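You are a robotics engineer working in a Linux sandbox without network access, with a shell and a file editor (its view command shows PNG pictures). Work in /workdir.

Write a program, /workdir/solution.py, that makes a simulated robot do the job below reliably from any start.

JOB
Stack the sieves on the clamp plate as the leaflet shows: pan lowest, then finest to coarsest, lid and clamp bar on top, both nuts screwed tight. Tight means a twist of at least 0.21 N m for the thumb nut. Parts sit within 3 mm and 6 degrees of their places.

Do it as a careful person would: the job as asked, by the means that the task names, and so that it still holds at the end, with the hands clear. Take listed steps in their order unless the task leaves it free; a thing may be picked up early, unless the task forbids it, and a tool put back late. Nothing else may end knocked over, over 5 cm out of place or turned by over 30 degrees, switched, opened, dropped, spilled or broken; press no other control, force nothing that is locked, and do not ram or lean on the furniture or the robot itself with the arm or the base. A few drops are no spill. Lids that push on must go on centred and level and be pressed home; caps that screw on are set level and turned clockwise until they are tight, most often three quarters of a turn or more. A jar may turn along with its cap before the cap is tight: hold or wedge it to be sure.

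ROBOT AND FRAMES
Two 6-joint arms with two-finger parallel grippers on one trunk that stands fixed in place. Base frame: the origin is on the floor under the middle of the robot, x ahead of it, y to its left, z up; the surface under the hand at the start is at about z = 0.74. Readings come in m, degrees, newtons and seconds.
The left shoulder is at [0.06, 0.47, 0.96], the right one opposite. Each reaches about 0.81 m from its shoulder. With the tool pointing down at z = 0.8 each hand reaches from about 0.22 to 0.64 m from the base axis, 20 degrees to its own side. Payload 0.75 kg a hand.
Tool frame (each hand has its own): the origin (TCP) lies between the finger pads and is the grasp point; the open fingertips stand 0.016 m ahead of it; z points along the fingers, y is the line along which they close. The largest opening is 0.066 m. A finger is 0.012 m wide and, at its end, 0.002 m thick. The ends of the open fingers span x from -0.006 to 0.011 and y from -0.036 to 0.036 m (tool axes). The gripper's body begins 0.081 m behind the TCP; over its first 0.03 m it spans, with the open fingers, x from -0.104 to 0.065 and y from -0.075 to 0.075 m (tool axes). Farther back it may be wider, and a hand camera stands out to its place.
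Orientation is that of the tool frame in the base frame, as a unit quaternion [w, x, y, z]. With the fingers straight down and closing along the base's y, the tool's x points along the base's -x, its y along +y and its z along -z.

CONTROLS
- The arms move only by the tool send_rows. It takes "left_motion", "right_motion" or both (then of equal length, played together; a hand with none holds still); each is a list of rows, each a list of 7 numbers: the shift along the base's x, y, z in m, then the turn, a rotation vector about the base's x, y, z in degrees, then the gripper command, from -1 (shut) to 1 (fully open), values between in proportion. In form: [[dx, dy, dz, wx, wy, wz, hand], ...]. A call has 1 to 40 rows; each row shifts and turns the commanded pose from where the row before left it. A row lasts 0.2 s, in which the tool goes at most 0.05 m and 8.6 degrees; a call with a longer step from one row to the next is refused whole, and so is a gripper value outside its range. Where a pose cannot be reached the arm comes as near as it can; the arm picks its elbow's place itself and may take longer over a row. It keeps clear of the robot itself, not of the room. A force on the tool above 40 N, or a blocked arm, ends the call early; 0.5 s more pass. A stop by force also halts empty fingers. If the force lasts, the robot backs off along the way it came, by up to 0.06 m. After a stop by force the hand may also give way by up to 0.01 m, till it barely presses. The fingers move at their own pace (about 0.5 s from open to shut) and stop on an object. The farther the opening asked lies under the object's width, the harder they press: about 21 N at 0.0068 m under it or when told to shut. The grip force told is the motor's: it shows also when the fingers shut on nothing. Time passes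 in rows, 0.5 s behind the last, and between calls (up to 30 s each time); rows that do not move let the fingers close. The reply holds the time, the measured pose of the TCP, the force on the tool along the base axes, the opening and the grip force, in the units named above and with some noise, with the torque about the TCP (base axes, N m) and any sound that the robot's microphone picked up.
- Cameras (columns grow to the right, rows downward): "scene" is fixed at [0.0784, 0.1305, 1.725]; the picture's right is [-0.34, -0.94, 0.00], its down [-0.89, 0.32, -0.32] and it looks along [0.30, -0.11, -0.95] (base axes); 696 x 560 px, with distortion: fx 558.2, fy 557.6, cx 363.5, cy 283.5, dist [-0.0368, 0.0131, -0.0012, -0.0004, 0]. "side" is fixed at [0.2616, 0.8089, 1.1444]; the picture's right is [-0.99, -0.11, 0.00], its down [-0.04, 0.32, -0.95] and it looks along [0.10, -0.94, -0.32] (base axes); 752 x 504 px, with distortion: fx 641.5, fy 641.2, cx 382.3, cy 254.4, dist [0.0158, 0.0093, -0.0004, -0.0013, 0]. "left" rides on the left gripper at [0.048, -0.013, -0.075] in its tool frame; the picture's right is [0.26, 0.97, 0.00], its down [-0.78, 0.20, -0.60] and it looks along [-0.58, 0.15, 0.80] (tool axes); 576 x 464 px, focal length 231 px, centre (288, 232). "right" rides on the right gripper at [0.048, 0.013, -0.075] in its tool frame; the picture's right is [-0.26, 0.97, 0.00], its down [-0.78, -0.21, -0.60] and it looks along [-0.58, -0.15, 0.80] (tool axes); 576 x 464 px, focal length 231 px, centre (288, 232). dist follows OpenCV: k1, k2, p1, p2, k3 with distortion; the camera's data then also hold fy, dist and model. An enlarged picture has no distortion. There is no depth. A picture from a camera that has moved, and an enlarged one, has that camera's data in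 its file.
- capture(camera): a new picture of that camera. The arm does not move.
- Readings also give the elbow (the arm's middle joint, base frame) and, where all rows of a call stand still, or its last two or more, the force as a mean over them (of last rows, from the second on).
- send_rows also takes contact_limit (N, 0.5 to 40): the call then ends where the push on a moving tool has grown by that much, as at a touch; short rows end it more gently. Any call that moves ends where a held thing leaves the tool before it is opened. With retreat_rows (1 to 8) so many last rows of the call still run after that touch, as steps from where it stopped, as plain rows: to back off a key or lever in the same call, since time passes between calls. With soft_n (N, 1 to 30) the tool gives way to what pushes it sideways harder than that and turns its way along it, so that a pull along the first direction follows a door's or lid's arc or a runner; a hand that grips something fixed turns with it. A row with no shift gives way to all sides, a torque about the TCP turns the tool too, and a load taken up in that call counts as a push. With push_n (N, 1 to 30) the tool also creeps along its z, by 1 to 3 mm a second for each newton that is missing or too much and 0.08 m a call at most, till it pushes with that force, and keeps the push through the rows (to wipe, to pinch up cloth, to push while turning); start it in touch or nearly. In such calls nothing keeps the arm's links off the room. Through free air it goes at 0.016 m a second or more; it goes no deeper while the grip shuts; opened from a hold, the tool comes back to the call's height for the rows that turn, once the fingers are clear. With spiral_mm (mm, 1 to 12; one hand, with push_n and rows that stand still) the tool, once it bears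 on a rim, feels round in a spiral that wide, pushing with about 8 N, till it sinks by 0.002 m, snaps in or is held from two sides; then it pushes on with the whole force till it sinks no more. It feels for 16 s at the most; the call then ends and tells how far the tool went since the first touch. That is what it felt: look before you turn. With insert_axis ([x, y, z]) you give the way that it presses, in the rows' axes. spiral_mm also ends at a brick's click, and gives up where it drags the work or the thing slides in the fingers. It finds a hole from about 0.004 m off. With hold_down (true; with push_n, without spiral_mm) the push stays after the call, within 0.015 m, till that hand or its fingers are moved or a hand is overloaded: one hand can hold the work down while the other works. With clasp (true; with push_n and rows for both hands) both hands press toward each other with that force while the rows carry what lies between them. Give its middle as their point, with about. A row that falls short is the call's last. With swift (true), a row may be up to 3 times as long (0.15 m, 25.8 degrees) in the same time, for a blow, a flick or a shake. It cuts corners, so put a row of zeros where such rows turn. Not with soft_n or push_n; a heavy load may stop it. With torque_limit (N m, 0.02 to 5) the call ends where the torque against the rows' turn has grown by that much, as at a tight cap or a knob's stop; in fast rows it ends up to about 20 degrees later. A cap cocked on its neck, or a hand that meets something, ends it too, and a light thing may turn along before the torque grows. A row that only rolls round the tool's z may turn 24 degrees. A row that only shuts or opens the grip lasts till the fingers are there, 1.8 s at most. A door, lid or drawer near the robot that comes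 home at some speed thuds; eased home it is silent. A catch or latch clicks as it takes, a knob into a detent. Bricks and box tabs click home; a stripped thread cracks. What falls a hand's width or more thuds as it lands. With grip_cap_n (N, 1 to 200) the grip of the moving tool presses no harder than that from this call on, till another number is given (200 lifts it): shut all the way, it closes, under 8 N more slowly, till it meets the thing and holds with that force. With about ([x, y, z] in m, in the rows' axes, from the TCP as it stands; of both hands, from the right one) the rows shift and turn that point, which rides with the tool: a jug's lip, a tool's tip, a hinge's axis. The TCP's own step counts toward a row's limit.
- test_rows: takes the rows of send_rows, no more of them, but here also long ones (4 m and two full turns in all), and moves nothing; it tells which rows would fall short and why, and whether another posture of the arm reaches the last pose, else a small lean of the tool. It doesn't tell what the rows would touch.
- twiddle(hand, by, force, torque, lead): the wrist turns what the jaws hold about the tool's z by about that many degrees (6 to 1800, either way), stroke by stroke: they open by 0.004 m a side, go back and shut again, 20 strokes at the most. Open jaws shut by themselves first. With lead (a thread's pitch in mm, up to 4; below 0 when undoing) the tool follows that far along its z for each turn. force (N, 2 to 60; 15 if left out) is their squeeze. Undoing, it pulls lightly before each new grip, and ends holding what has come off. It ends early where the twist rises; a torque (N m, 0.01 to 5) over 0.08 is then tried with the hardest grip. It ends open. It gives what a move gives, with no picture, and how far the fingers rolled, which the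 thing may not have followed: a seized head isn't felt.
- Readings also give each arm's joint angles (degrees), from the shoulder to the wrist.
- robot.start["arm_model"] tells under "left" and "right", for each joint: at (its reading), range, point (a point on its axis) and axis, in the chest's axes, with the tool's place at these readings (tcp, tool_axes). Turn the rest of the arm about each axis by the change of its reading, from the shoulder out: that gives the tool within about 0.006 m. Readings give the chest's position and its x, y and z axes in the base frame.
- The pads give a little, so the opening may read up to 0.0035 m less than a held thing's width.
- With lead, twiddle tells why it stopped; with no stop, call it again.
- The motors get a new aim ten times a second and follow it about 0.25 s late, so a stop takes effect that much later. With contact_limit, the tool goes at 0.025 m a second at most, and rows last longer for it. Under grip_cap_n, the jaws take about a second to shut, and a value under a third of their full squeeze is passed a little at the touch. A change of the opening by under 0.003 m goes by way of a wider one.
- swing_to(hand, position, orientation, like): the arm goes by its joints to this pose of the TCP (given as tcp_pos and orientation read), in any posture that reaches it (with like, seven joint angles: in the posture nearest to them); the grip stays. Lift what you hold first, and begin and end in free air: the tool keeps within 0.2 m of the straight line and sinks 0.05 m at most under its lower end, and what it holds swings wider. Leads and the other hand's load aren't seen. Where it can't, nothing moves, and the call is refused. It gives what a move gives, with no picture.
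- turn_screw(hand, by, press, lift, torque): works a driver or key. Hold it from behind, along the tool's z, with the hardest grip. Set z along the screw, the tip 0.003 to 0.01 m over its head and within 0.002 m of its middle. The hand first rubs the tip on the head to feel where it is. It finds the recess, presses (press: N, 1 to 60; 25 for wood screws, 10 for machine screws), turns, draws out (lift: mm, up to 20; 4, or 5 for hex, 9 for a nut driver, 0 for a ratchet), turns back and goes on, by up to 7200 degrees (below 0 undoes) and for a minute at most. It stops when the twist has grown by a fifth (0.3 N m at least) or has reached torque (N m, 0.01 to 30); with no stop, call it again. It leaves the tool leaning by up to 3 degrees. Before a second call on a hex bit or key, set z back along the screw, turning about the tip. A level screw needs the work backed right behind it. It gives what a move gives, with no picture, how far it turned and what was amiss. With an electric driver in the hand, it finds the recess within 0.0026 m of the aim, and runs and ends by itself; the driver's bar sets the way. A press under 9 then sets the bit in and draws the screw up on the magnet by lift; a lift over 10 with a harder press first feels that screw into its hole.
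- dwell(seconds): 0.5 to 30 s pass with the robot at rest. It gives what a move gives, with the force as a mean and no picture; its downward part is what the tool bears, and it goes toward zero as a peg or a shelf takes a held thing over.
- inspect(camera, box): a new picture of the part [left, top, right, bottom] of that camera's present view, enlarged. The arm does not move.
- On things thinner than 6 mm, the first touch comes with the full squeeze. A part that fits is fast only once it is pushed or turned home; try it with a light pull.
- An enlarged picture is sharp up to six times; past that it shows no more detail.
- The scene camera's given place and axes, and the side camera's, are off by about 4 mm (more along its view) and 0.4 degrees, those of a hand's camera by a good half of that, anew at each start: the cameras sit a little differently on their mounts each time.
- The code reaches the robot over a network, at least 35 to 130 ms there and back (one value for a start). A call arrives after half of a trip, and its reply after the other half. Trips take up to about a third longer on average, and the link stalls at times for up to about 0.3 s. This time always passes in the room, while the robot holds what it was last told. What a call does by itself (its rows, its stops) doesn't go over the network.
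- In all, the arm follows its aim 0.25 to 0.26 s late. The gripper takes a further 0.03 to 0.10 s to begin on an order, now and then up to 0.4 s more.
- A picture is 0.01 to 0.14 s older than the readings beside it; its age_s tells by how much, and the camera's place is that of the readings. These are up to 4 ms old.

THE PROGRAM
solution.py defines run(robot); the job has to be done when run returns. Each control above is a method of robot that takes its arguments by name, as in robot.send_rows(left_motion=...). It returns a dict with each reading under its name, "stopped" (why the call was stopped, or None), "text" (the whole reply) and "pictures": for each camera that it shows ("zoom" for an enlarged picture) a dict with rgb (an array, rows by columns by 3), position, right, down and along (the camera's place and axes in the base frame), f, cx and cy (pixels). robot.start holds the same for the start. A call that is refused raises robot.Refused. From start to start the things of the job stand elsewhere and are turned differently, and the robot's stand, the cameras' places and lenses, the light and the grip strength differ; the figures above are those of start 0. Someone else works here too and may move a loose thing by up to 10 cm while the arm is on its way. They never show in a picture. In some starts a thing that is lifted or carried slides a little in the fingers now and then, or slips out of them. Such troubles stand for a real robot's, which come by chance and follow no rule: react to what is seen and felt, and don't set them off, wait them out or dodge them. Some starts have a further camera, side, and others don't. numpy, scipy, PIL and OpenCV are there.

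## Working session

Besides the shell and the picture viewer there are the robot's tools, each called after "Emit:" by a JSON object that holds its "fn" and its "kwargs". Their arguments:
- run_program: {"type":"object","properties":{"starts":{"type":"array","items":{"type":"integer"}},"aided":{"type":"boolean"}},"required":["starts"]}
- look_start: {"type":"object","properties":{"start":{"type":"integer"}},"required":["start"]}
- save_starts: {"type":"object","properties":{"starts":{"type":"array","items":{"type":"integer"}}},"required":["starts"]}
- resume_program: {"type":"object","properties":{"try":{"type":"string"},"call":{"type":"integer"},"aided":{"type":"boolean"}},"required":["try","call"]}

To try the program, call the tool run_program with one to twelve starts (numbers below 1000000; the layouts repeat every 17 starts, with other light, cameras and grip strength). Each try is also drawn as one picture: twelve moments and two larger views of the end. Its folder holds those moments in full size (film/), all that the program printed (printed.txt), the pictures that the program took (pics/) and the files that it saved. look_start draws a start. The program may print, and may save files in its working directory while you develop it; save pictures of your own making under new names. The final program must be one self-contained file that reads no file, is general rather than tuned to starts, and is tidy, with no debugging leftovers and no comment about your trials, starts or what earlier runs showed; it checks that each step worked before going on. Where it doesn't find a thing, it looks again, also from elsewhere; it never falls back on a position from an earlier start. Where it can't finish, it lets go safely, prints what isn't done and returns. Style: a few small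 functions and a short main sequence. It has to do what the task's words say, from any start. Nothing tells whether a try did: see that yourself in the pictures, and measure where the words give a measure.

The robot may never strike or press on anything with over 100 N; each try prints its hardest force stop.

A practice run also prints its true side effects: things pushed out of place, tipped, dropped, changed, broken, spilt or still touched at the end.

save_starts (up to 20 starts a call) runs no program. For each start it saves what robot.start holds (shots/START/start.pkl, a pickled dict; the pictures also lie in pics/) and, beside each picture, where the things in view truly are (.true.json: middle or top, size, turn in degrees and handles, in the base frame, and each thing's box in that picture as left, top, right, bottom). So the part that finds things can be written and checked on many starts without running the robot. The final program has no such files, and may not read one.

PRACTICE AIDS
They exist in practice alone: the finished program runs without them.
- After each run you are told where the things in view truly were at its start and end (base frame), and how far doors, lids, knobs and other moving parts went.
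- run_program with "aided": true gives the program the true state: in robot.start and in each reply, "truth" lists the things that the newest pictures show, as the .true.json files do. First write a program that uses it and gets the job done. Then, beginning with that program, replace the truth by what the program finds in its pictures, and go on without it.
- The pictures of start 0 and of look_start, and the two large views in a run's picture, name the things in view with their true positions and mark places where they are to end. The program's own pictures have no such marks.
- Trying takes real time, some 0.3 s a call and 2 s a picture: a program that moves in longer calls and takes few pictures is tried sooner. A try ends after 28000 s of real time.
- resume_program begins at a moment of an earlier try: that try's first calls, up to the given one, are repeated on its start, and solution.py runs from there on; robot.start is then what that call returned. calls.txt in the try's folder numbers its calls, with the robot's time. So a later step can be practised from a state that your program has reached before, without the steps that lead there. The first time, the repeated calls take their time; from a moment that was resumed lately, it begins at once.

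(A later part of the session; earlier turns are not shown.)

```bash
cd /workdir; cat src/a_geom.py src/b_shapes.py src/c_vision.py
```

```text
"""Stacks pan, sieves, lid and clamp bar on the clamp plate and screws both thumb nuts tight.

The scene camera finds the parts. The hand cameras fit edge models of the parts, the plate and
the fingers, which tells where the hands and what they hold truly are. Poses are 4x4 matrices.
"""
import contextlib
import itertools
from dataclasses import dataclass

import cv2
import numpy as np
from numpy.linalg import inv, norm
from scipy.optimize import linear_sum_assignment
from scipy.spatial.transform import Rotation

MM, DEG = 0.001, np.pi / 180
UP = np.array([0.0, 0.0, 1.0])


class Trouble(Exception):
    """A step didn't work."""


def best(options):
    """The option whose first entry, its merit, is the highest."""
    return max(options, key=lambda option: option[0])


# ---------------------------------------------------------------- poses

def pose(R=np.eye(3), p=(0, 0, 0)):
    T = np.eye(4)
    T[:3, :3], T[:3, 3] = R, p
    return T


def shift(x=0.0, y=0.0, z=0.0):
    return pose(p=(x, y, z))


def turn(axis, angle):
    i, j = {"x": (1, 2), "y": (2, 0), "z": (0, 1)}[axis]
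    T = np.tile(np.eye(4), np.shape(angle) + (1, 1))
    T[..., i, i] = T[..., j, j] = np.cos(angle)
    T[..., j, i], T[..., i, j] = np.sin(angle), -np.sin(angle)
    return T


def apply(T, points):
    return np.asarray(points) @ T[:3, :3].T + T[:3, 3]


def moved(T, step):
    """T shifted by step[:3] and turned about its own origin by step[3:], in the outer axes."""
    return pose(Rotation.from_rotvec(step[3:]).as_matrix() @ T[:3, :3], T[:3, 3] + step[:3])


def step_to(A, B):
    return np.r_[B[:3, 3] - A[:3, 3], Rotation.from_matrix(B[:3, :3] @ A[:3, :3].T).as_rotvec()]


def lever(arm):
    """Turns a small step of a body about one point into its step about that point plus arm."""
    J = np.eye(6)
    J[:3, 3:] = np.cross(np.eye(3), arm).T
    return J


def spread(place, angle):
    """Covariance of a step, from standard deviations in millimetres and degrees."""
    return np.diag(np.r_[np.ones(3) * place * MM, np.ones(3) * angle * DEG] ** 2)


def tilt(T):
    return np.arccos(np.clip(T[2, 2], -1, 1))


def bearing(v):
    return np.arctan2(v[1], v[0])


def level(T, z):
    return shift(*T[:2, 3], z) @ turn("z", bearing(T[:, 0]))


def line(A, B, pace=1.0):
    """Poses, one a row, on the straight way from A to B."""
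    step = step_to(A, B)
    count = int(max(norm(step[:3]) / 0.02, norm(step[3:]) / (5 * DEG)) / pace) + 1
    share = np.linspace(0, 1, count + 1)[1:, None]
    path = np.tile(A, (count, 1, 1))
    path[:, :3, :3] = Rotation.from_rotvec(share * step[3:]).as_matrix() @ A[:3, :3]
    path[:, :3, 3] += share * step[:3]
    return path
# ---------------------------------------------------------------- shapes

RIM, WALL, SIEVE_HEIGHT, SKIRT = 0.038, 0.0025, 0.032, 0.006
BOARD_HEIGHT, PLATE_HEIGHT, LID_HEIGHT, BAR_HEIGHT = 0.010, 0.018, 0.008, 0.008
ROD_Y, ROD_TOP, NUT_RADIUS, NUT_HEIGHT, PITCH = 0.054, 0.185, 0.015, 0.017, 0.00125
TABLE_TOP, BOARD_HALF = 0.74, np.array([0.145, 0.31])


@dataclass(eq=False)
class Shape:
    """A thing's looks and bulk. Its origin is the middle of its underside; of plate and board, of their top.

    circles: (y, z, radius); sides of upright cylinders: (y, low, high, radius); lines: point
    pairs; solids: (x, y, low, high, half length or radius, half width or None).
    """
    circles: list
    sides: list
    lines: list
    solids: list
    hollow: bool = False


def rectangle(x, z, half_x, half_y):
    corners = [(x + a * half_x, b * half_y, z) for a, b in ((-1, -1), (1, -1), (1, 1), (-1, 1))]
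    return [(corners[i - 1], corners[i]) for i in range(4)]


WALL_EDGES = [(0, 0.0316, 0.0378), (0, 0.0314, 0.0352), (0, 0.007, 0.0352), (0, 0.0064, 0.033)]
PAN = Shape(WALL_EDGES + [(0, SKIRT, 0.0378)], [(0, SKIRT, 0.031, RIM)], [],
            [(0, 0, SKIRT, SIEVE_HEIGHT, 0.0378, None)], hollow=True)
SIEVE = Shape(WALL_EDGES + [(0, 0.0285, RIM), (0, 0.0102, RIM)], PAN.sides, [], PAN.solids, hollow=True)
LID = Shape([(0, LID_HEIGHT, RIM), (0, 0.011, 0.009), (0, 0.026, 0.009), (0, 0.028, 0.00725)], [(0, 0.011, 0.026, 0.009)],
            [], [(0, 0, 0.005, LID_HEIGHT, RIM, None), (0, 0, LID_HEIGHT, 0.0262, 0.009, None)])
NUT = Shape([(0, NUT_HEIGHT, 0.0144), (0, NUT_HEIGHT, 0.00435), (0, 0.005, 0.0146)],
            [(0, 0.006, 0.016, NUT_RADIUS)], [], [(0, 0, 0.005, NUT_HEIGHT, 0.0144, None)])
BAR = Shape([(y, BAR_HEIGHT, r) for y, r in ((-ROD_Y, 0.0047), (0, 0.0117), (ROD_Y, 0.0047))], [],
            rectangle(0, BAR_HEIGHT, 0.0178, 0.0678) + rectangle(0, 0, 0.0178, 0.0678)
            + [((x, y, 0), (x, y, BAR_HEIGHT)) for x in (-0.0178, 0.0178) for y in (-0.0678, 0.0678)],
            [(0, 0, 0, BAR_HEIGHT, 0.0178, 0.0678)])
STAND = Shape([(0, 0.007, 0.042), (0, 0, 0.042)]
              + [(y, ROD_TOP, 0.0027) for y in (-ROD_Y, ROD_Y)],
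              [(y, 0.008, ROD_TOP - 0.002, 0.0038) for y in (-ROD_Y, ROD_Y)],
              rectangle(0, -0.001, 0.0496, 0.0746) + rectangle(0, 0.001 - PLATE_HEIGHT, 0.0496, 0.0746),
              [(0, 0, -PLATE_HEIGHT, -0.001, 0.0496, 0.0746), (0, 0, -0.001, 0.007, 0.042, None)]
              + [(0, y, 0, ROD_TOP, 0.0038, None) for y in (-ROD_Y, ROD_Y)])
BOARD = Shape([], [], rectangle(0, 0, *BOARD_HALF),
              [(0, 0, -0.1, 0, *BOARD_HALF), (0.3, 0, -0.1, -BOARD_HEIGHT, 0.7, 1.0)])
BAR_RESTS = Shape([], [], [], [(-0.095, y, 0, 0.009, 0.022, 0.004) for y in (-0.031, 0.031)])
BAR_HOME = shift(-0.095, 0, 0.009)
LEAFLET = Shape([], [], [], [(x + 0.1, 0, -0.1, z, 0.1, 0.33) for x, z in ((0.165, 0.05), (0.2, 0.12), (0.24, 0.26))])
TRUNK = Shape([], [], [], [(0, 0, -0.5, -0.125, 0.19, 0.7)])


def outline(shape, eye, f, gap=5.0):
    """Points about gap pixels apart on the edges seen from eye, their tangents and edge numbers."""
    pieces = []
    for y, z, r in shape.circles:
        count = int(np.clip(2 * np.pi * r * f / norm(eye - (0, y, z)) / gap, 8, 90))
        a = np.arange(count) * 2 * np.pi / count
        pieces.append((np.c_[r * np.cos(a), y + r * np.sin(a), z + 0 * a], np.c_[-np.sin(a), np.cos(a), 0 * a]))
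    lines = []
    for (y, low, high, r), side in itertools.product(shape.sides, (-1, 1)):
        toward = eye[:2] - (0, y)
        a = bearing(toward) + side * np.arccos(r / max(norm(toward), r))
        lines.append([(r * np.cos(a), y + r * np.sin(a), z) for z in (low, high)[::side]])
    for a, b in np.reshape(lines + shape.lines, (-1, 2, 3)):
        angle = norm((a - eye) / norm(a - eye) - (b - eye) / norm(b - eye))
        count = int(min(angle * f / gap, 40))
        pieces.append((a + np.outer(np.arange(count) + 0.5, b - a) / max(count, 1),
                       np.tile((b - a) / norm(b - a), (count, 1))))
    numbers = np.concatenate([np.full(len(p), i) for i, (p, _) in enumerate(pieces)])
    return np.vstack([p for p, _ in pieces]), np.vstack([t for _, t in pieces]), numbers


def hidden(points, eye, shape, T, grow=-0.0003):
    """Which points the thing at T hides from eye."""
    start = apply(inv(T), points)
    ray = apply(inv(T), eye) - start + 1e-12
    result = np.zeros(len(points), bool)
    for x, y, low, high, a, b in shape.solids:
        p = start - (x, y, (low + high) / 2)
        half = np.array([a, b or a, (high - low) / 2]) + grow
        ends = np.sort([(-half - p) / ray, (half - p) / ray], axis=0)
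        if b is None:
            rr, pr, pp = (ray[:, :2] ** 2).sum(1), (p * ray)[:, :2].sum(1), (p[:, :2] ** 2).sum(1)
            root = np.sqrt(np.maximum(pr ** 2 - rr * (pp - half[0] ** 2), 0))
            ends[:, :, 0] = ends[:, :, 1] = (-pr - root) / rr, (-pr + root) / rr
        cut = np.maximum(ends[0].max(1), 0) < np.minimum(ends[1].min(1), 1)
        if shape.hollow:
            cut &= (ends[0].max(1) > 0) | (ends[1, :, 0] < ends[1, :, 2])
        result |= cut
    return result


def distance(points, things):
    """Each point's distance from the nearest of the things, below zero inside."""
    nearest = np.full(points.shape[:-1], 1.0)
    for shape, T in things:
        local = apply(inv(T), points)
        for x, y, low, high, a, b in shape.solids:
            p = np.abs(local - (x, y, (low + high) / 2))
            sideways = [np.hypot(p[..., 0], p[..., 1]) - a] if b is None else [p[..., 0] - a, p[..., 1] - b]
            d = np.array(sideways + [p[..., 2] - (high - low) / 2])
            nearest = np.minimum(nearest, norm(np.maximum(d, 0), axis=0) + np.minimum(d.max(0), 0))
    return nearest


def hull(shape):
    """Points on the outer edges of a thing."""
    _, _, _, high, a, b = shape.solids[0]
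    if b is None:
        ring = [(a * np.cos(t), a * np.sin(t)) for t in np.arange(20) * np.pi / 10]
    else:
        ring = list(itertools.product((-a, 0, a), np.linspace(-b, b, 11)))
    return np.array([(x, y, z) for x, y in ring for z in (0, high)])


# In the tool's frame: the middle of the fingertips; in millimetres, one shut finger's two long edges,
# its corners with some room to spare, and balls (x, y, z, radius) that fill the finger and the hand.
TIPS = np.array([0.0025, 0.0, 0.015])
FINGER_EDGES = [(7.9, 2.5, 17.7), (17.2, 22.1, -27.8), (-2.3, 0.2, 16.2), (-25.5, 6.6, -48.2)]
FINGER_CORNERS = ([(9, -1, 18), (-4, -1, 18), (9, 3.5, 18), (19, 24, -28), (19, 3, -28), (-29, 5, -50)],
                  [(x, y, z) for x, z in ((18, -34), (24, -38), (26, -45), (19, -70), (-28, -50)) for y in (5, 26)])
FINGER_BALLS = [(0, 2, 13.5, 3), (5.5, 2, 13.5, 3), (-3, 4.5, 5, 4), (6.5, 4.5, 5, 4), (-6, 8, -8, 6), (7, 8, -8, 6),
                (-9, 12, -24, 9), (8, 12, -24, 9), (-15, 16, -45, 12), (14, 16, -45, 12), (0, 18, -68, 20)]
HAND_BALLS = ([(x, y, -94, 18) for x in (-10, 16) for y in range(-63, 64, 21)]
              + [(0, 0, z, 38) for z in (-122, -148, -174, -200)] + [(-80, 0, -110, 36), (-45, 0, -125, 22)])


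def both_fingers(points, width):
    one = np.array(points) * MM
    one[:, 1] += width / 2
    other = one.copy()
    other[:, 1] *= -1
    return np.array([one, other])
# ---------------------------------------------------------------- fitting shapes to pictures

class View:
    """A picture, prepared for finding edges. T is the camera's pose."""

    def __init__(self, picture):
        self.f, self.centre = picture["f"], np.array([picture["cx"], picture["cy"]]) - 0.5
        axes = np.c_[picture["right"], picture["down"], picture["along"]]
        self.T = pose(Rotation.from_matrix(axes).as_matrix(), picture["position"])
        self.rgb = np.ascontiguousarray(picture["rgb"])
        if picture.get("dist") is not None:
            (cx, cy), f = self.centre, self.f
            given, wanted = (np.array([[f, 0, cx], [0, fy, cy], [0, 0, 1]]) for fy in (picture["fy"], f))
            self.rgb = cv2.undistort(self.rgb, given, np.array(picture["dist"], float), None, wanted)
        self.size = np.array(self.rgb.shape[1::-1])
        self.blocked = np.zeros(self.rgb.shape[:2], np.uint8)
        tone = cv2.GaussianBlur(self.rgb.astype(np.float32), (0, 0), 0.6)
        light = cv2.GaussianBlur(tone.mean(2), (0, 0), 6)[..., None] + 30
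        self.slope = [cv2.Scharr(tone, -1, *d, scale=1 / 32) / light for d in ((1, 0), (0, 1))]
        self.maps = {}

    def pixels(self, points):
        """Where points given in the camera's frame show."""
        return points[..., :2] / np.maximum(points[..., 2:], 1e-3) * self.f + self.centre

    def ray(self, pixel):
        return np.r_[(pixel - self.centre) / self.f, 1]

    def box(self, point, radius):
        """The part of the picture, of the picture's own shape, that holds a ball about this point."""
        point = apply(inv(self.T), point)
        half = self.size / 2 * np.clip(2 * radius * self.f / point[2] / self.size[1], 1 / 6, 1)
        middle = np.clip(self.pixels(point), half, self.size - half)
        return np.r_[middle - half, middle + half].round().astype(int).tolist()

    def shows(self, points, margin=3):
        px = self.pixels(points)
        inside = (points[:, 2] > 0.015) & (px > margin).all(1) & (px < self.size - 1 - margin).all(1)
        u, v = np.clip(px, 0, self.size - 1).astype(int).T
        return inside & (self.blocked[v, u] == 0)

    def strength(self, gx, gy, nx, ny):
        """Contrast across an edge with this normal, less the contrast along it."""
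        across, along = norm(gx * nx + gy * ny, axis=-1), norm(gx * ny - gy * nx, axis=-1)
        return np.maximum(across - 1.2 * along, 0)

    def edge_map(self, reach):
        """For 12 directions, how good an edge lies within about reach pixels of each pixel."""
        if not self.maps:
            raw = np.array([self.strength(*self.slope, float(np.cos(a)), float(np.sin(a)))
                            for a in np.arange(12) * np.pi / 12])
            self.maps[0] = raw ** 2 / (raw ** 2 + 0.06 ** 2)
        if reach not in self.maps:
            disc = cv2.getStructuringElement(cv2.MORPH_ELLIPSE, (reach | 1, reach | 1))
            self.maps[reach] = np.array([cv2.GaussianBlur(cv2.dilate(m, disc), (0, 0), 0.6 * reach)
                                         for m in self.maps[0] * (self.blocked == 0)])
        return self.maps[reach]


class Edges:
    """The visible edge points of some things, given in a frame whose pose in the camera is T."""

    def __init__(self, view, T, things, screens=(), margin=3, gap=5.0):
        eye, found = inv(T)[:3, 3], []
        for i, (shape, place) in enumerate(things):
            points, tangents, numbers = outline(shape, apply(inv(place), eye), view.f, gap)
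            found.append(np.c_[apply(place, points), tangents @ place[:3, :3].T, numbers + 100 * i])
        found = np.vstack(found)
        found = found[view.shows(apply(T, found[:, :3]), margin)]
        for group, grow in ((things, -0.0003), (screens, 0.001)):
            for shape, place in group:
                found = found[~hidden(found[:, :3], eye, shape, place, grow)]
        self.view, self.points, self.tangents, self.numbers = view, found[:, :3], found[:, 3:6], found[:, 6].astype(int)

    def project(self, T):
        """Pixels, unit normals, and the pixels' change with a step about the camera's origin."""
        c = apply(T, self.points)
        px = self.view.pixels(c)
        along = self.view.pixels(c + 1e-4 * self.tangents @ T[:3, :3].T) - px
        normal = np.c_[along[:, 1], -along[:, 0]] / (norm(along, axis=1, keepdims=True) + 1e-12)
        J = np.zeros((len(c), 2, 3))
        J[:, 0, 0] = J[:, 1, 1] = 1
        J[:, :, 2] = -c[:, :2] / c[:, 2:]
        J *= self.view.f / c[:, 2, None, None]
        return px, normal, np.concatenate([J, np.cross(c[:, None], J)], axis=2)

    def match(self, T, reach):
        """Each point's distance to the picture's nearest good edge, that edge's worth, and Jacobian."""
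        px, normal, J = self.project(T)
        steps = np.arange(-2 * reach - 1, 2 * reach + 1.1, 0.5)
        grid = (px[:, None] + steps[:, None] * normal[:, None]).astype(np.float32)
        slopes = [cv2.remap(g, grid, None, cv2.INTER_CUBIC) for g in self.view.slope]
        s = self.view.strength(*slopes, normal[:, 0, None, None], normal[:, 1, None, None])
        left, mid, right = s[:, :-2], s[:, 1:-1], s[:, 2:]
        worth = mid ** 2 / (mid ** 2 + 0.04 ** 2) * (mid >= left) * (mid > right)
        offset = steps[1:-1] + 0.25 * np.clip((right - left) / np.maximum(2 * mid - left - right, 1e-6), -1, 1)
        nearest = np.arange(len(px)), (worth * mid ** 0.3 * np.exp(-0.5 * (offset / reach) ** 2)).argmax(1)
        return offset[nearest], worth[nearest], np.einsum("ni,nij->nj", normal, J)


@dataclass
class Fit:
    """A fitted pose in the camera, the share of edges found, and what the picture alone says."""
    T: np.ndarray
    score: float = 0.0
    info: np.ndarray = None
    pull: np.ndarray = None
    merit: float = -np.inf


def nudged(T, step):
    return moved(T, lever(T[:3, 3]) @ step)


def rough_poses(view, T, cov, things, screens):
    """The most promising poses around T, by random search on ever sharper edge maps."""
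    edges = Edges(view, T, things, screens, gap=8.0)
    if len(edges.points) < 8:
        return [T]
    px, normal, J = (a[::len(a) // 300 + 1] for a in edges.project(T))
    bins = np.round(np.arctan2(normal[:, 1], normal[:, 0]) * 12 / np.pi).astype(int) % 12
    root = np.linalg.cholesky(cov)
    J = (J @ root).reshape(-1, 6).astype(np.float32)
    gains, axes = np.linalg.eigh(J.T @ J / len(px))
    gains, rng = np.sqrt(np.maximum(gains, 1e-9)), np.random.default_rng(0)
    tries = np.vstack([np.zeros(6), 1.2 * rng.standard_normal((int(np.clip(gains[-1] * 200, 300, 4000)), 6))])
    for reach in [r for r in (8, 5, 3) if r < gains[-1]] + [2, 1, 1]:
        u, v = np.clip(px + 0.5 + (tries @ J.T).reshape(len(tries), -1, 2), 0, view.size - 1).astype(int).T
        merit = view.edge_map(reach)[bins[:, None], v, u].mean(0) - 0.003 * (tries ** 2).sum(1)
        tries, kept = tries[np.argsort(-merit)], []
        while len(tries) and len(kept) < 12:
            kept.append(tries[0])
            tries = tries[norm((tries - tries[0]) @ axes * gains, axis=1) > max(reach, 2)]
        jitter = rng.standard_normal((len(kept), 120, 6)) * np.minimum(0.45 * reach / gains, 0.6) @ axes.T
        tries = np.vstack([kept, (np.array(kept)[:, None] + jitter).reshape(-1, 6)])
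    return [T] + [nudged(T, root @ k) for k in kept[:4]]


def refine(view, T, guess, cov, things, screens):
    """Robust least squares on the edges, from T, drawn toward guess as far as cov says."""
    for reach in (2.5, 1.5, 1.0):
        edges = Edges(view, T, things, screens)
        if len(edges.points) < 8:
            return Fit(guess)
        _, curve, count = np.unique(edges.numbers, return_inverse=True, return_counts=True)
        for _ in range(3):
            offset, worth, J = edges.match(T, reach)
            weight = worth / (1 + (offset / reach) ** 2) ** 2 / (0.3 + 0.04 * count[curve])
            info, pull, away = J.T * weight @ J, J.T @ (weight * offset), lever(-guess[:3, 3]) @ step_to(guess, T)
            step = np.linalg.solve(info + inv(cov), pull - inv(cov) @ away)
            T = nudged(T, step)
    score = np.mean(worth * np.exp(-0.5 * offset ** 2))
    return Fit(T, score, info, pull - info @ step, score - 0.003 * away @ inv(cov) @ away)


def fit(view, guess, cov, things, screens=()):
    """Fits things, rigid together, near guess. cov is that of a step about the camera's origin."""
    starts = rough_poses(view, guess, cov, things, screens)
    return max((refine(view, T, guess, cov, things, screens) for T in starts), key=lambda f: f.merit)


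def into_camera(camera, point):
    """Turns a step about point, in the outer axes, into one about the camera, in its axes."""
    return np.kron(np.eye(2), camera[:3, :3].T) @ lever(camera[:3, 3] - point)


def locate(view, shape, T, doubt, screens=()):
    """Fits a thing near T, as near as doubt says in millimetres and degrees. Gives its score and pose."""
    sizes, screens = spread(*doubt), [(screen, inv(T) @ place) for screen, place in screens]
    sizes[5, 5] *= 1 if shape.lines else 1e-4
    J = into_camera(view.T, apply(T, hull(shape).mean(0))) @ np.kron(np.eye(2), T[:3, :3])
    found = fit(view, inv(view.T) @ T, J @ sizes @ J.T, [(shape, np.eye(4))], screens)
    show(view, found.T, [(shape, np.eye(4))], screens, f"locate {found.score:.2f} {mmdeg(step_to(T, view.T @ found.T))}{versus(shape, view.T @ found.T)}")  #DBG
    return found.score, view.T @ found.T


def photograph(robot, camera, box=None):
    """What a camera shows, or that part of it enlarged."""
    reply = robot.inspect(camera=camera, box=box) if box else robot.capture(camera=camera)
    return View(reply["pictures"]["zoom" if box else camera])
```

```bash
cd /workdir; cat src/d_arm.py src/e_bench.py src/f_survey.py
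```

```text
# ---------------------------------------------------------------- the arms

UPPER_ARM, FOREARM, HAND, KINK = 0.30585, 0.3, 0.19974, 0.19595
WIDEST = 0.066
# The joint ranges that are used: clear of the stops, of a straight elbow and of a straight wrist.
LOWEST, HIGHEST = np.array([[-120, -70, 30, -130, 12, -150], [120, 66, 168, 130, 120, 150]]) * DEG
STEADY_ELBOW = 62 * DEG  # With the elbow straighter than this, small moves get erratic.
# How far the joints' zeros, the shoulder's pose and the hand's pose may be from what the readings assume.
ERROR_SIZES = np.r_[[2.2 * DEG] * 6, [7 * MM] * 3, [0.5 * DEG] * 3, [0.8 * MM] * 3, [0.2 * DEG] * 3]
SAG = spread(0.35, 0.08)
BIAS_LIMIT = np.r_[[0.02] * 3, [4 * DEG] * 3]


def links(q):
    """The frames of an arm's six links from its shoulder; the last one is the tool's."""
    a, b, c, d, e, f = np.moveaxis(q, -1, 0)
    steps = (turn("z", a), turn("y", b + KINK - np.pi / 2), shift(UPPER_ARM) @ turn("y", c - KINK),
             shift(FOREARM) @ turn("x", d), turn("y", e), turn("x", f) @ shift(HAND) @ turn("y", np.pi / 2))
    return list(itertools.accumulate(steps, np.matmul))


def solve(T):
    """The joint angles for tool poses from the shoulder; the elbow is straight where they are too far."""
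    wrist = T[..., :3, 3] - HAND * T[..., :3, 2]
    far = norm(wrist, axis=-1)
    bend = np.arccos(np.clip((far ** 2 - UPPER_ARM ** 2 - FOREARM ** 2) / (2 * UPPER_ARM * FOREARM), -1, 1))
    rise = np.arcsin(wrist[..., 2] / far) + np.arctan2(FOREARM * np.sin(bend), UPPER_ARM + FOREARM * np.cos(bend))
    waist = np.arctan2(wrist[..., 1], wrist[..., 0])
    W = turn("y", rise - bend) @ turn("z", -waist) @ T @ turn("y", -np.pi / 2)
    return np.stack([waist, np.pi / 2 - rise - KINK, bend + KINK, np.arctan2(W[..., 1, 0], -W[..., 2, 0]),
                     np.arccos(np.clip(W[..., 0, 0], -1, 1)), np.arctan2(W[..., 0, 1], W[..., 0, 2])], axis=-1)


def jacobian(q):
    frames = links(q)
    return np.array([lever(frames[-1][:3, 3] - F[:3, 3])[:, 3:] @ F[:3, axis]
                     for F, axis in zip(frames, (2, 1, 1, 0, 1, 2))]).T


def friction(q):
    """About how far each joint trails its command."""
    reach = norm(links(q)[-1][:2, 3])
    return np.array([0.15, max(1.85 * reach - 0.2, 0.4), 0.36, 0.15, 0.15, 0.08]) * DEG


def hand_at(point, heading, lean):
    """The tool with its fingertips at point, pointing down and, by lean, toward heading."""
    return pose(p=point) @ turn("z", heading) @ turn("y", np.pi - lean) @ pose(p=-TIPS)


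class Arm:
    """An arm that is moved by true poses: it learns how its readings err and how its joints trail."""

    def __init__(self, robot, name):
        self.robot, self.name, self.side = robot, name, 1 if name == "left" else -1
        start = robot.start
        self.shoulder = pose(p=np.add(start["chest position"], start["arm_model"][name]["point"][1]))
        self.errors, self.error_cov, self.sightings = np.zeros(18), np.diag(ERROR_SIZES ** 2), []
        self.sag, self.bias = np.zeros(6), np.zeros(6)
        self.opening, self.part, self.hold = WIDEST, None, None
        self.parking = hand_at(self.shoulder[:3, 3] + (0.2, 0.06 * self.side, 0.07), 0, 0)
        self.note(start)
        self.command = links(self.q)[-1]
        self.lens = View(start["pictures"][name])
        self.mount = self.given_mount = inv(self.shoulder @ self.command) @ self.lens.T

    def note(self, reply):
        R = Rotation.from_quat(np.roll(reply[self.name + "_orientation"], -1)).as_matrix()
        self.q = solve(inv(self.shoulder) @ pose(R, reply[self.name + "_tcp_pos"]))
        self.width, self.reply = reply[self.name + "_width"], reply

    def ends(self):
        return moved(self.shoulder, self.errors[6:12]), moved(np.eye(4), self.errors[12:] + self.sag)

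    def tool(self, q=None):
        """The tool's true pose at these readings, or now."""
        base, tip = self.ends()
        return base @ links((self.q if q is None else q) + self.errors[:6])[-1] @ tip

    def joints(self, T):
        """The readings at which the tool truly is at T."""
        base, tip = self.ends()
        return solve(inv(base) @ T @ inv(tip)) - self.errors[:6]

    def leeway(self, T):
        """How far the joints are from the ends of their ranges at these poses."""
        q = self.joints(T)
        return np.minimum(np.minimum(q, q + self.errors[:6]) - LOWEST, HIGHEST - q).min(-1)

    def clearance(self, T, things, width, loaded=False):
        """The gap between the things and the hand at each pose; loaded: with what it holds."""
        camera = np.array([55, -15 * self.side, -85, 14])
        balls = np.vstack([*both_fingers(FINGER_BALLS, width), np.vstack([HAND_BALLS, camera]) * MM])
        if loaded and self.part:
            balls = np.vstack([balls, apply(self.hold, hull(self.part.shape)) @ np.eye(3, 4)])
        points = balls[:, :3] @ np.swapaxes(T[..., :3, :3], -1, -2) + T[..., None, :3, 3]
        return (distance(points, things) - balls[:, 3]).min(-1)

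    def error_effect(self, q):
        """How the errors move the hand's camera, as a step in its own frame."""
        T = self.tool(q)
        J = np.hstack([jacobian(q + self.errors[:6]), lever(T[:3, 3] - self.shoulder[:3, 3]),
                       np.kron(np.eye(2), T[:3, :3])])
        return into_camera(T @ self.mount, T[:3, 3]) @ J

    def learn(self, found):
        """Takes in a fit of the fixed things. What the errors don't explain is kept as the present sag."""
        self.sag, noise = np.zeros(6), inv(found.info + inv(spread(50, 20)))
        self.sightings.append((self.q, found.T, noise))
        for _ in range(3):
            info, pull = np.diag(ERROR_SIZES ** -2.0), -self.errors / ERROR_SIZES ** 2
            for q, T, noise in self.sightings:
                J, miss = self.error_effect(q), step_to(np.eye(4), inv(T @ self.tool(q) @ self.mount))
                weight = inv(noise + J[:, 12:] @ SAG @ J[:, 12:].T)
                trust = 1 / (1 + miss @ weight @ miss / 30) if len(self.sightings) > 6 else 1
                info, pull = info + trust * J.T @ weight @ J, pull + trust * J.T @ weight @ miss
            self.error_cov = inv(info)
            self.errors = self.errors + self.error_cov @ pull
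        self.sag = SAG @ J[:, 12:].T @ weight @ miss

    def picture(self, box=None):
        """What the hand's camera shows, or that part of it, with the fingers blocked out."""
        view = photograph(self.robot, self.name, box)
        self.q = solve(inv(self.shoulder) @ view.T @ inv(self.given_mount))
        view.T = self.tool() @ self.mount
        for piece in FINGER_CORNERS:
            for corners in view.pixels(apply(inv(self.mount), both_fingers(piece, self.width))):
                cv2.fillConvexPoly(view.blocked, cv2.convexHull(corners.astype(np.int32)), 1)
        return view

    def close_up(self, shape, T):
        """A picture of a part at T; that of a nut is enlarged."""
        self.lens.T = self.tool() @ self.mount
        return self.picture(self.lens.box(apply(T, (0, 0, 0.01)), 0.03) if shape is NUT else None)

    def send(self, commands, **options):
        """Sends commanded poses as rows, more of them where a step is too long."""
        rows = []
        for T in commands:
            step, self.command = step_to(self.command, T), T
            count = int(max(norm(step[:3]) / 0.048, norm(step[3:]) / (8.4 * DEG))) + 1
            rows += [np.r_[step[:3] / count, step[3:] / count / DEG, 2 * self.opening / WIDEST - 1].tolist()] * count
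        for first in range(0, len(rows), 40):
            self.note(self.robot.send_rows(**{self.name + "_motion": rows[first:first + 40]}, **options))
            if self.reply["stopped"]:
                self.halt(self.reply["stopped"])

    def halt(self, why):
        """After a stop or a row that fell short, the robot goes on from where the tool is."""
        log("HALT", why, self.reply[self.name + "_joint angles"], self.reply[self.name + "_contact_force"])  #DBG
        self.command = links(self.q)[-1]
        raise Trouble(why)

    def follow(self, path, free=True, **options):
        """Goes along true poses. A joint is led by its friction while it moves, and then left to stick.

        Moves through free air teach the rest of the arm's lag.
        """
        targets, start = self.joints(np.asarray(path)), self.q
        aims, last, sense = [], start, np.zeros(6)
        for q in targets:
            going = np.abs(q - last) > 0.035 * DEG
            sense, last = np.where(going, np.sign(q - last), sense), np.where(going, q, last)
            aims.append(q + sense * friction(q))
        far = np.abs(targets[-1] - start).max()
        aims += aims[-1:] * (3 if far > 8 * DEG else 1) + [targets[-1]]
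        self.send([moved(T, self.bias) for T in links(np.array(aims))[-1]], **options)
        miss = step_to(links(self.q)[-1], links(targets[-1])[-1])
        trace(self, start, targets[-1])  #DBG
        if norm(miss[:3]) > 0.025 or norm(miss[3:]) > 8 * DEG:
            self.bias = np.zeros(6)
            self.halt(f"the {self.name} arm fell short")
        if free:
            gain = np.clip(max(far / (8 * DEG), norm(miss[:3]) / 0.008), 0.25, 0.9)
            self.bias = np.clip(self.bias + gain * miss, -BIAS_LIMIT, BIAS_LIMIT)

    def move(self, T, pace=0.5, **options):
        self.follow(line(self.tool(), T, pace), **options)

    def nudge(self, point, spot, **options):
        """Brings a point of the tool to a spot close by, without the wrist."""
        T = self.tool()
        J = lever(T[:3, :3] @ point) @ jacobian(self.q)
        self.follow([self.tool(self.q + np.r_[np.linalg.solve(J[:3, :3], spot - apply(T, point)), 0, 0, 0])], **options)

    def trim(self, T, within, point=TIPS):
        """From close by, moves on until that point of the tool is where it would be at T."""
        bias = self.bias
        for _ in range(8):
            off = apply(self.tool(), point) - apply(T, point)
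            if norm(off[:2]) < within and abs(off[2]) < within + 0.6 * MM:
                break
            if norm((self.bias - bias)[:3]) > 0.012:
                self.bias = bias
                raise Trouble(f"something is in the {self.name} hand's way")
            self.nudge(point, apply(T, point))

    def settle(self, T, within, point=TIPS):
        self.move(T)
        self.trim(T, within, point)

    def grip(self, opening, force=200):
        self.opening = opening
        self.send([self.command] * 2, grip_cap_n=force)

    def holds(self):
        return self.opening == 0 and self.width > 0.6 * MM
# ---------------------------------------------------------------- the bench

# The sieves from the lowest up, with the hue of the band that the leaflet shows on each, and its spread.
BAND_HUES = {"finest sieve": (224, 18), "fine sieve": (138, 25), "medium sieve": (47, 14),
             "coarse sieve": (21, 11), "coarsest sieve": (356, 14)}
NUT_ENTRY, NUT_SEAT = 0.0034, 0.174


@dataclass(eq=False)
class Part:
    """A loose part: its seat on the stand, how deep it sinks into that, and its pose, if that is known."""
    name: str
    shape: Shape
    seat: np.ndarray
    depth: float
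    T: np.ndarray = None
    placed: bool = False
    gap: float = 0.0  # How far a nut on its rod still is above the bar, going by its turns.


def kit():
    """The parts in the order in which they go on."""
    stack = [("pan", PAN), *((name, SIEVE) for name in BAND_HUES), ("lid", LID)]
    return ([Part(*part, shift(z=0.001 + i * (SIEVE_HEIGHT - SKIRT)), SKIRT) for i, part in enumerate(stack)]
            + [Part("clamp bar", BAR, shift(z=NUT_SEAT - BAR_HEIGHT), ROD_TOP - NUT_SEAT + BAR_HEIGHT)]
            + [Part(name, NUT, shift(0, y, ROD_TOP - NUT_ENTRY), NUT_ENTRY)
               for name, y in (("left nut", ROD_Y), ("right nut", -ROD_Y))])


class Bench:
    """What is known of the room: the board, the stand (the plate with its rods) and the parts."""

    def __init__(self, robot):
        self.robot, self.arms, self.parts = robot, [Arm(robot, "left"), Arm(robot, "right")], kit()
        self.trunk, self.board, self.stand, self.camera_error = pose(p=robot.start["chest position"]), None, None, 0

    def picture(self, box=None):
        view = photograph(self.robot, "scene", box)
        view.T[2, 3] += self.camera_error
        return view

    def built(self):
        return self.things(*(part for part in self.parts if not part.placed))

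    def things(self, *but):
        return [(STAND, self.stand)] + [(p.shape, p.T) for p in self.parts if p.T is not None and p not in but]

    def obstacles(self, *but):
        return [(TRUNK, self.trunk)] + [(shape, self.board) for shape in (BOARD, BAR_RESTS, LEAFLET)] + self.things(*but)

    def move_stand(self, T):
        """Takes note if the stand, with all that is on it, has clearly moved to T."""
        change = level(T, self.stand[2, 3]) @ inv(self.stand)
        corners = apply(self.stand, hull(STAND))
        log("stand moved", norm(apply(change, corners) - corners, axis=1).max() / MM)  #DBG
        if norm(apply(change, corners) - corners, axis=1).max() > 2 * MM:
            self.stand = change @ self.stand
            for part in self.parts:
                part.T = change @ part.T if part.placed else part.T
# ---------------------------------------------------------------- finding things with the scene camera

def overhead(view):
    """What the camera would show of the table if it looked straight down, at 2 mm a pixel."""
    x, y, z = view.T[:3, 3]
    f, cx, cy = np.array([z - TABLE_TOP, 0.7 - y, 0.8 - x]) / 0.002
    axes = np.array([[0, -1, 0], [-1, 0, 0], [0, 0, -1]])
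    u, v = np.meshgrid(np.arange(700) + 0.5 - cx, np.arange(330) + 0.5 - cy)
    source = view.pixels(np.dstack([u, v, f + 0 * u]) @ axes @ view.T[:3, :3]).astype(np.float32)
    rgb = cv2.remap(view.rgb, source, None, cv2.INTER_CUBIC, borderMode=cv2.BORDER_REPLICATE)
    return View(dict(zip(("right", "down", "along"), axes), rgb=rgb, position=(x, y, z), f=f, cx=cx, cy=cy))


def sweep(plan, shape, z, yaws=(0,)):
    """Level poses at height z, the best first, at which the overhead picture has the edges of a shape's top."""
    top, eye = shape.solids[0][3], plan.T[:3, 3]
    scores = []
    for yaw in yaws:
        T = inv(plan.T) @ shift(*eye[:2], z) @ turn("z", yaw)
        edges = Edges(plan, T, [(shape, np.eye(4))], margin=-np.inf, gap=3.0)
        px, normal, _ = (a[np.abs(edges.points[:, 2] - top) < 1.5 * MM] for a in edges.project(T))
        bins = np.round(np.arctan2(normal[:, 1], normal[:, 0]) * 12 / np.pi).astype(int) % 12
        offsets = np.round(plan.centre - px).astype(int)
        scores.append(sum(np.roll(plan.edge_map(2)[i], by, (1, 0)) for i, by in zip(bins, offsets)) / len(bins))
    peaks = np.max(scores, 0)
    while peaks.max() > 0.12:
        v, u = np.unravel_index(peaks.argmax(), peaks.shape)
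        spot = apply(plan.T, plan.ray((u, v)) * (eye[2] - z - top))
        yield shift(*spot[:2], z) @ turn("z", yaws[np.argmax([score[v, u] for score in scores])])
        cv2.circle(peaks, (int(u), int(v)), int(shape.solids[0][4] / 0.0013), 0, -1)


def postures(bench, shape, top, eye):
    """Poses in which a part may rest with its top on the ray from eye through that of this pose.

    It lies level on the board, the table or the bar's rests, or it is tipped over the board's edge.
    """
    spot, ray = apply(inv(bench.board), top[:3, 3])[:2], top[:3, 3] - eye
    out = bench.board[:3, :2] @ (spot - np.clip(spot, 0.015 - BOARD_HALF, BOARD_HALF - 0.015))
    ground = -BOARD_HEIGHT * min(norm(out) / 0.035, 1)
    if shape is BAR and norm(spot - BAR_HOME[:2, 3]) < 0.03:
        ground = BAR_HOME[2, 3]
    top = pose(p=ray / ray[2] * (bench.board[2, 3] + ground + shape.solids[0][3] - top[2, 3])) @ top
    tilts = [0] if not 0 < norm(out) < 0.06 else [0, 16, 32, 47] if shape is NUT else [0, 13]
    axis = np.cross(UP, out) / (norm(out) + 1e-9)
    return [moved(top, np.r_[0, 0, 0, axis * a * DEG]) @ shift(z=-shape.solids[0][3]) for a in tilts]


def band_colours(view, T):
    """How well the wall of a hollow part at T suits each sieve's coloured band, and the plain pan."""
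    angle, z = (a.ravel() for a in np.meshgrid(np.arange(0, 360, 3) * DEG, np.linspace(0.013, 0.026, 6)))
    outward = np.c_[np.cos(angle), np.sin(angle), 0 * z]
    T = inv(view.T) @ T
    points = apply(T, RIM * outward + np.outer(z, UP))
    facing = (points * (outward @ T[:3, :3].T)).sum(1) < -0.05 * norm(points, axis=1)
    u, v = view.pixels(points[facing & view.shows(points)]).round().astype(int).T
    if len(u) < 20:
        return {}
    sample = view.rgb[::4, ::4].reshape(-1, 3) + 1.0
    white = np.median(sample / sample.mean(1, keepdims=True), 0)
    hue, saturation, _ = cv2.cvtColor(np.float32([view.rgb[v, u] / white]), cv2.COLOR_RGB2HSV)[0].T
    shares = {name: np.mean((saturation > 0.35) & (abs((hue - middle + 180) % 360 - 180) < width))
              for name, (middle, width) in BAND_HUES.items()}
    log("band", len(u), np.round(list(shares.values()), 2), np.median((hue[saturation > 0.35] + 60) % 360 - 60) if (saturation > 0.35).any() else None)  #DBG
    return {"pan": 0.2 - max(shares.values()), **shares}


def recognise(bench, view, shapes, top):
    """The first of the shapes that fits with its top on the ray through that of this pose, and where."""
    for shape in shapes:
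        guesses = postures(bench, shape, top, view.T[:3, 3])
        doubt = (4, 5) if len(guesses) > 1 else ((4, 4, 1.5), (1, 1, 5))
        score, T = best(locate(view, shape, T, doubt, bench.built()) for T in guesses)
        if score > 0.48:
            return [(shape, T, band_colours(view, T) if shape.hollow else {})]
    return []


def match(parts, sightings):
    """Gives the parts the places seen, by shape, by colour and by where they last were."""
    worth = np.zeros((len(parts), len(sightings)))
    for (i, part), (j, (shape, T, colours)) in itertools.product(enumerate(parts), enumerate(sightings)):
        if shape is part.shape or shape.hollow and part.shape.hollow:
            stayed = part.T is not None and norm((part.T - T)[:3, 3]) < 0.02
            worth[i, j] = 0.1 + 0.15 * stayed + colours.get(part.name, 0) - 0.3 * max(colours.values(), default=0)
    for i, j in zip(*linear_sum_assignment(np.maximum(worth, 0), maximize=True)):
        if worth[i, j] > 0:
            parts[i].T = sightings[j][1]


def spot_parts(bench, take, parts):
    """Looks for these parts with a camera; take gives its picture, or a box of it enlarged."""
    view, sightings = take(), []
    plan = overhead(view)
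    known = [(LEAFLET, bench.board)] + bench.things(*parts)
    for shapes, yaws in (((SIEVE, PAN, LID), [0]), ((BAR,), np.arange(0, 180, 5) * DEG), ((NUT,), [0])):
        missing, spare = sum(part.shape in shapes for part in parts), 3
        for T in sweep(plan, shapes[0], bench.board[2, 3], yaws):
            if not missing or not spare:
                break
            taken = distance(T[:3, 3] + 0.007 * UP, known + [seen[:2] for seen in sightings]) < 0.012
            if not taken and view.shows(apply(inv(view.T), [T[:3, 3]]))[0]:
                top = T @ shift(z=shapes[0].solids[0][3])
                seen = recognise(bench, take(view.box(top[:3, 3], 0.08)), shapes, top)
                sightings, missing, spare = sightings + seen, missing - len(seen), spare - (not seen)
    match(parts, sightings)
    log("spotted", [(part.name, part.T is not None and part.T[:3, 3].round(3).tolist()) for part in parts])  #DBG


def stand_guesses(plan, z, last):
    """Where the stand may be. Once it is known, and partly hidden by the stack: there, or near there."""
    if last is None:
        return sweep(plan, STAND, z, np.arange(-88, 90, 4) * DEG)
    others = sweep(plan, STAND, z, bearing(last[:, 0]) + np.arange(-32, 33, 4) * DEG)
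    return itertools.chain([last], (T for T in others if norm((T - last)[:3, 3]) < 0.13))


def find_stand(bench):
    """Finds plate and board. The plate's known height also tells how high the scene camera truly is."""
    view, z = bench.picture(), TABLE_TOP + BOARD_HEIGHT + PLATE_HEIGHT
    plan = overhead(view)
    for T in itertools.islice(stand_guesses(plan, z, bench.stand), 6):
        load = [(shape, T @ inv(bench.stand) @ place) for shape, place in bench.built()[1:]]
        score, T = locate(bench.picture(view.box(apply(T, (0, 0, 0.06)), 0.14)), STAND, T, ((5, 5, 8), (0.4, 0.4, 3)), load)
        if score > 0.45:
            break
    else:
        raise Trouble("the scene camera doesn't show the clamp plate")
    if bench.board is None:
        boards = sweep(plan, BOARD, T[2, 3] - PLATE_HEIGHT, np.arange(-15, 16) * DEG)
        bench.board = level(next((B for B in boards if norm((B - T)[:2, 3]) < 0.14), T), z - PLATE_HEIGHT)
        bench.camera_error, bench.stand = z - T[2, 3], level(T, z)
    bench.move_stand(T)


def survey(bench):
    """With the arms out of the way, looks where the stand and the loose parts are."""
    find_stand(bench)
    spot_parts(bench, bench.picture, [part for part in bench.parts if not part.placed])
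```

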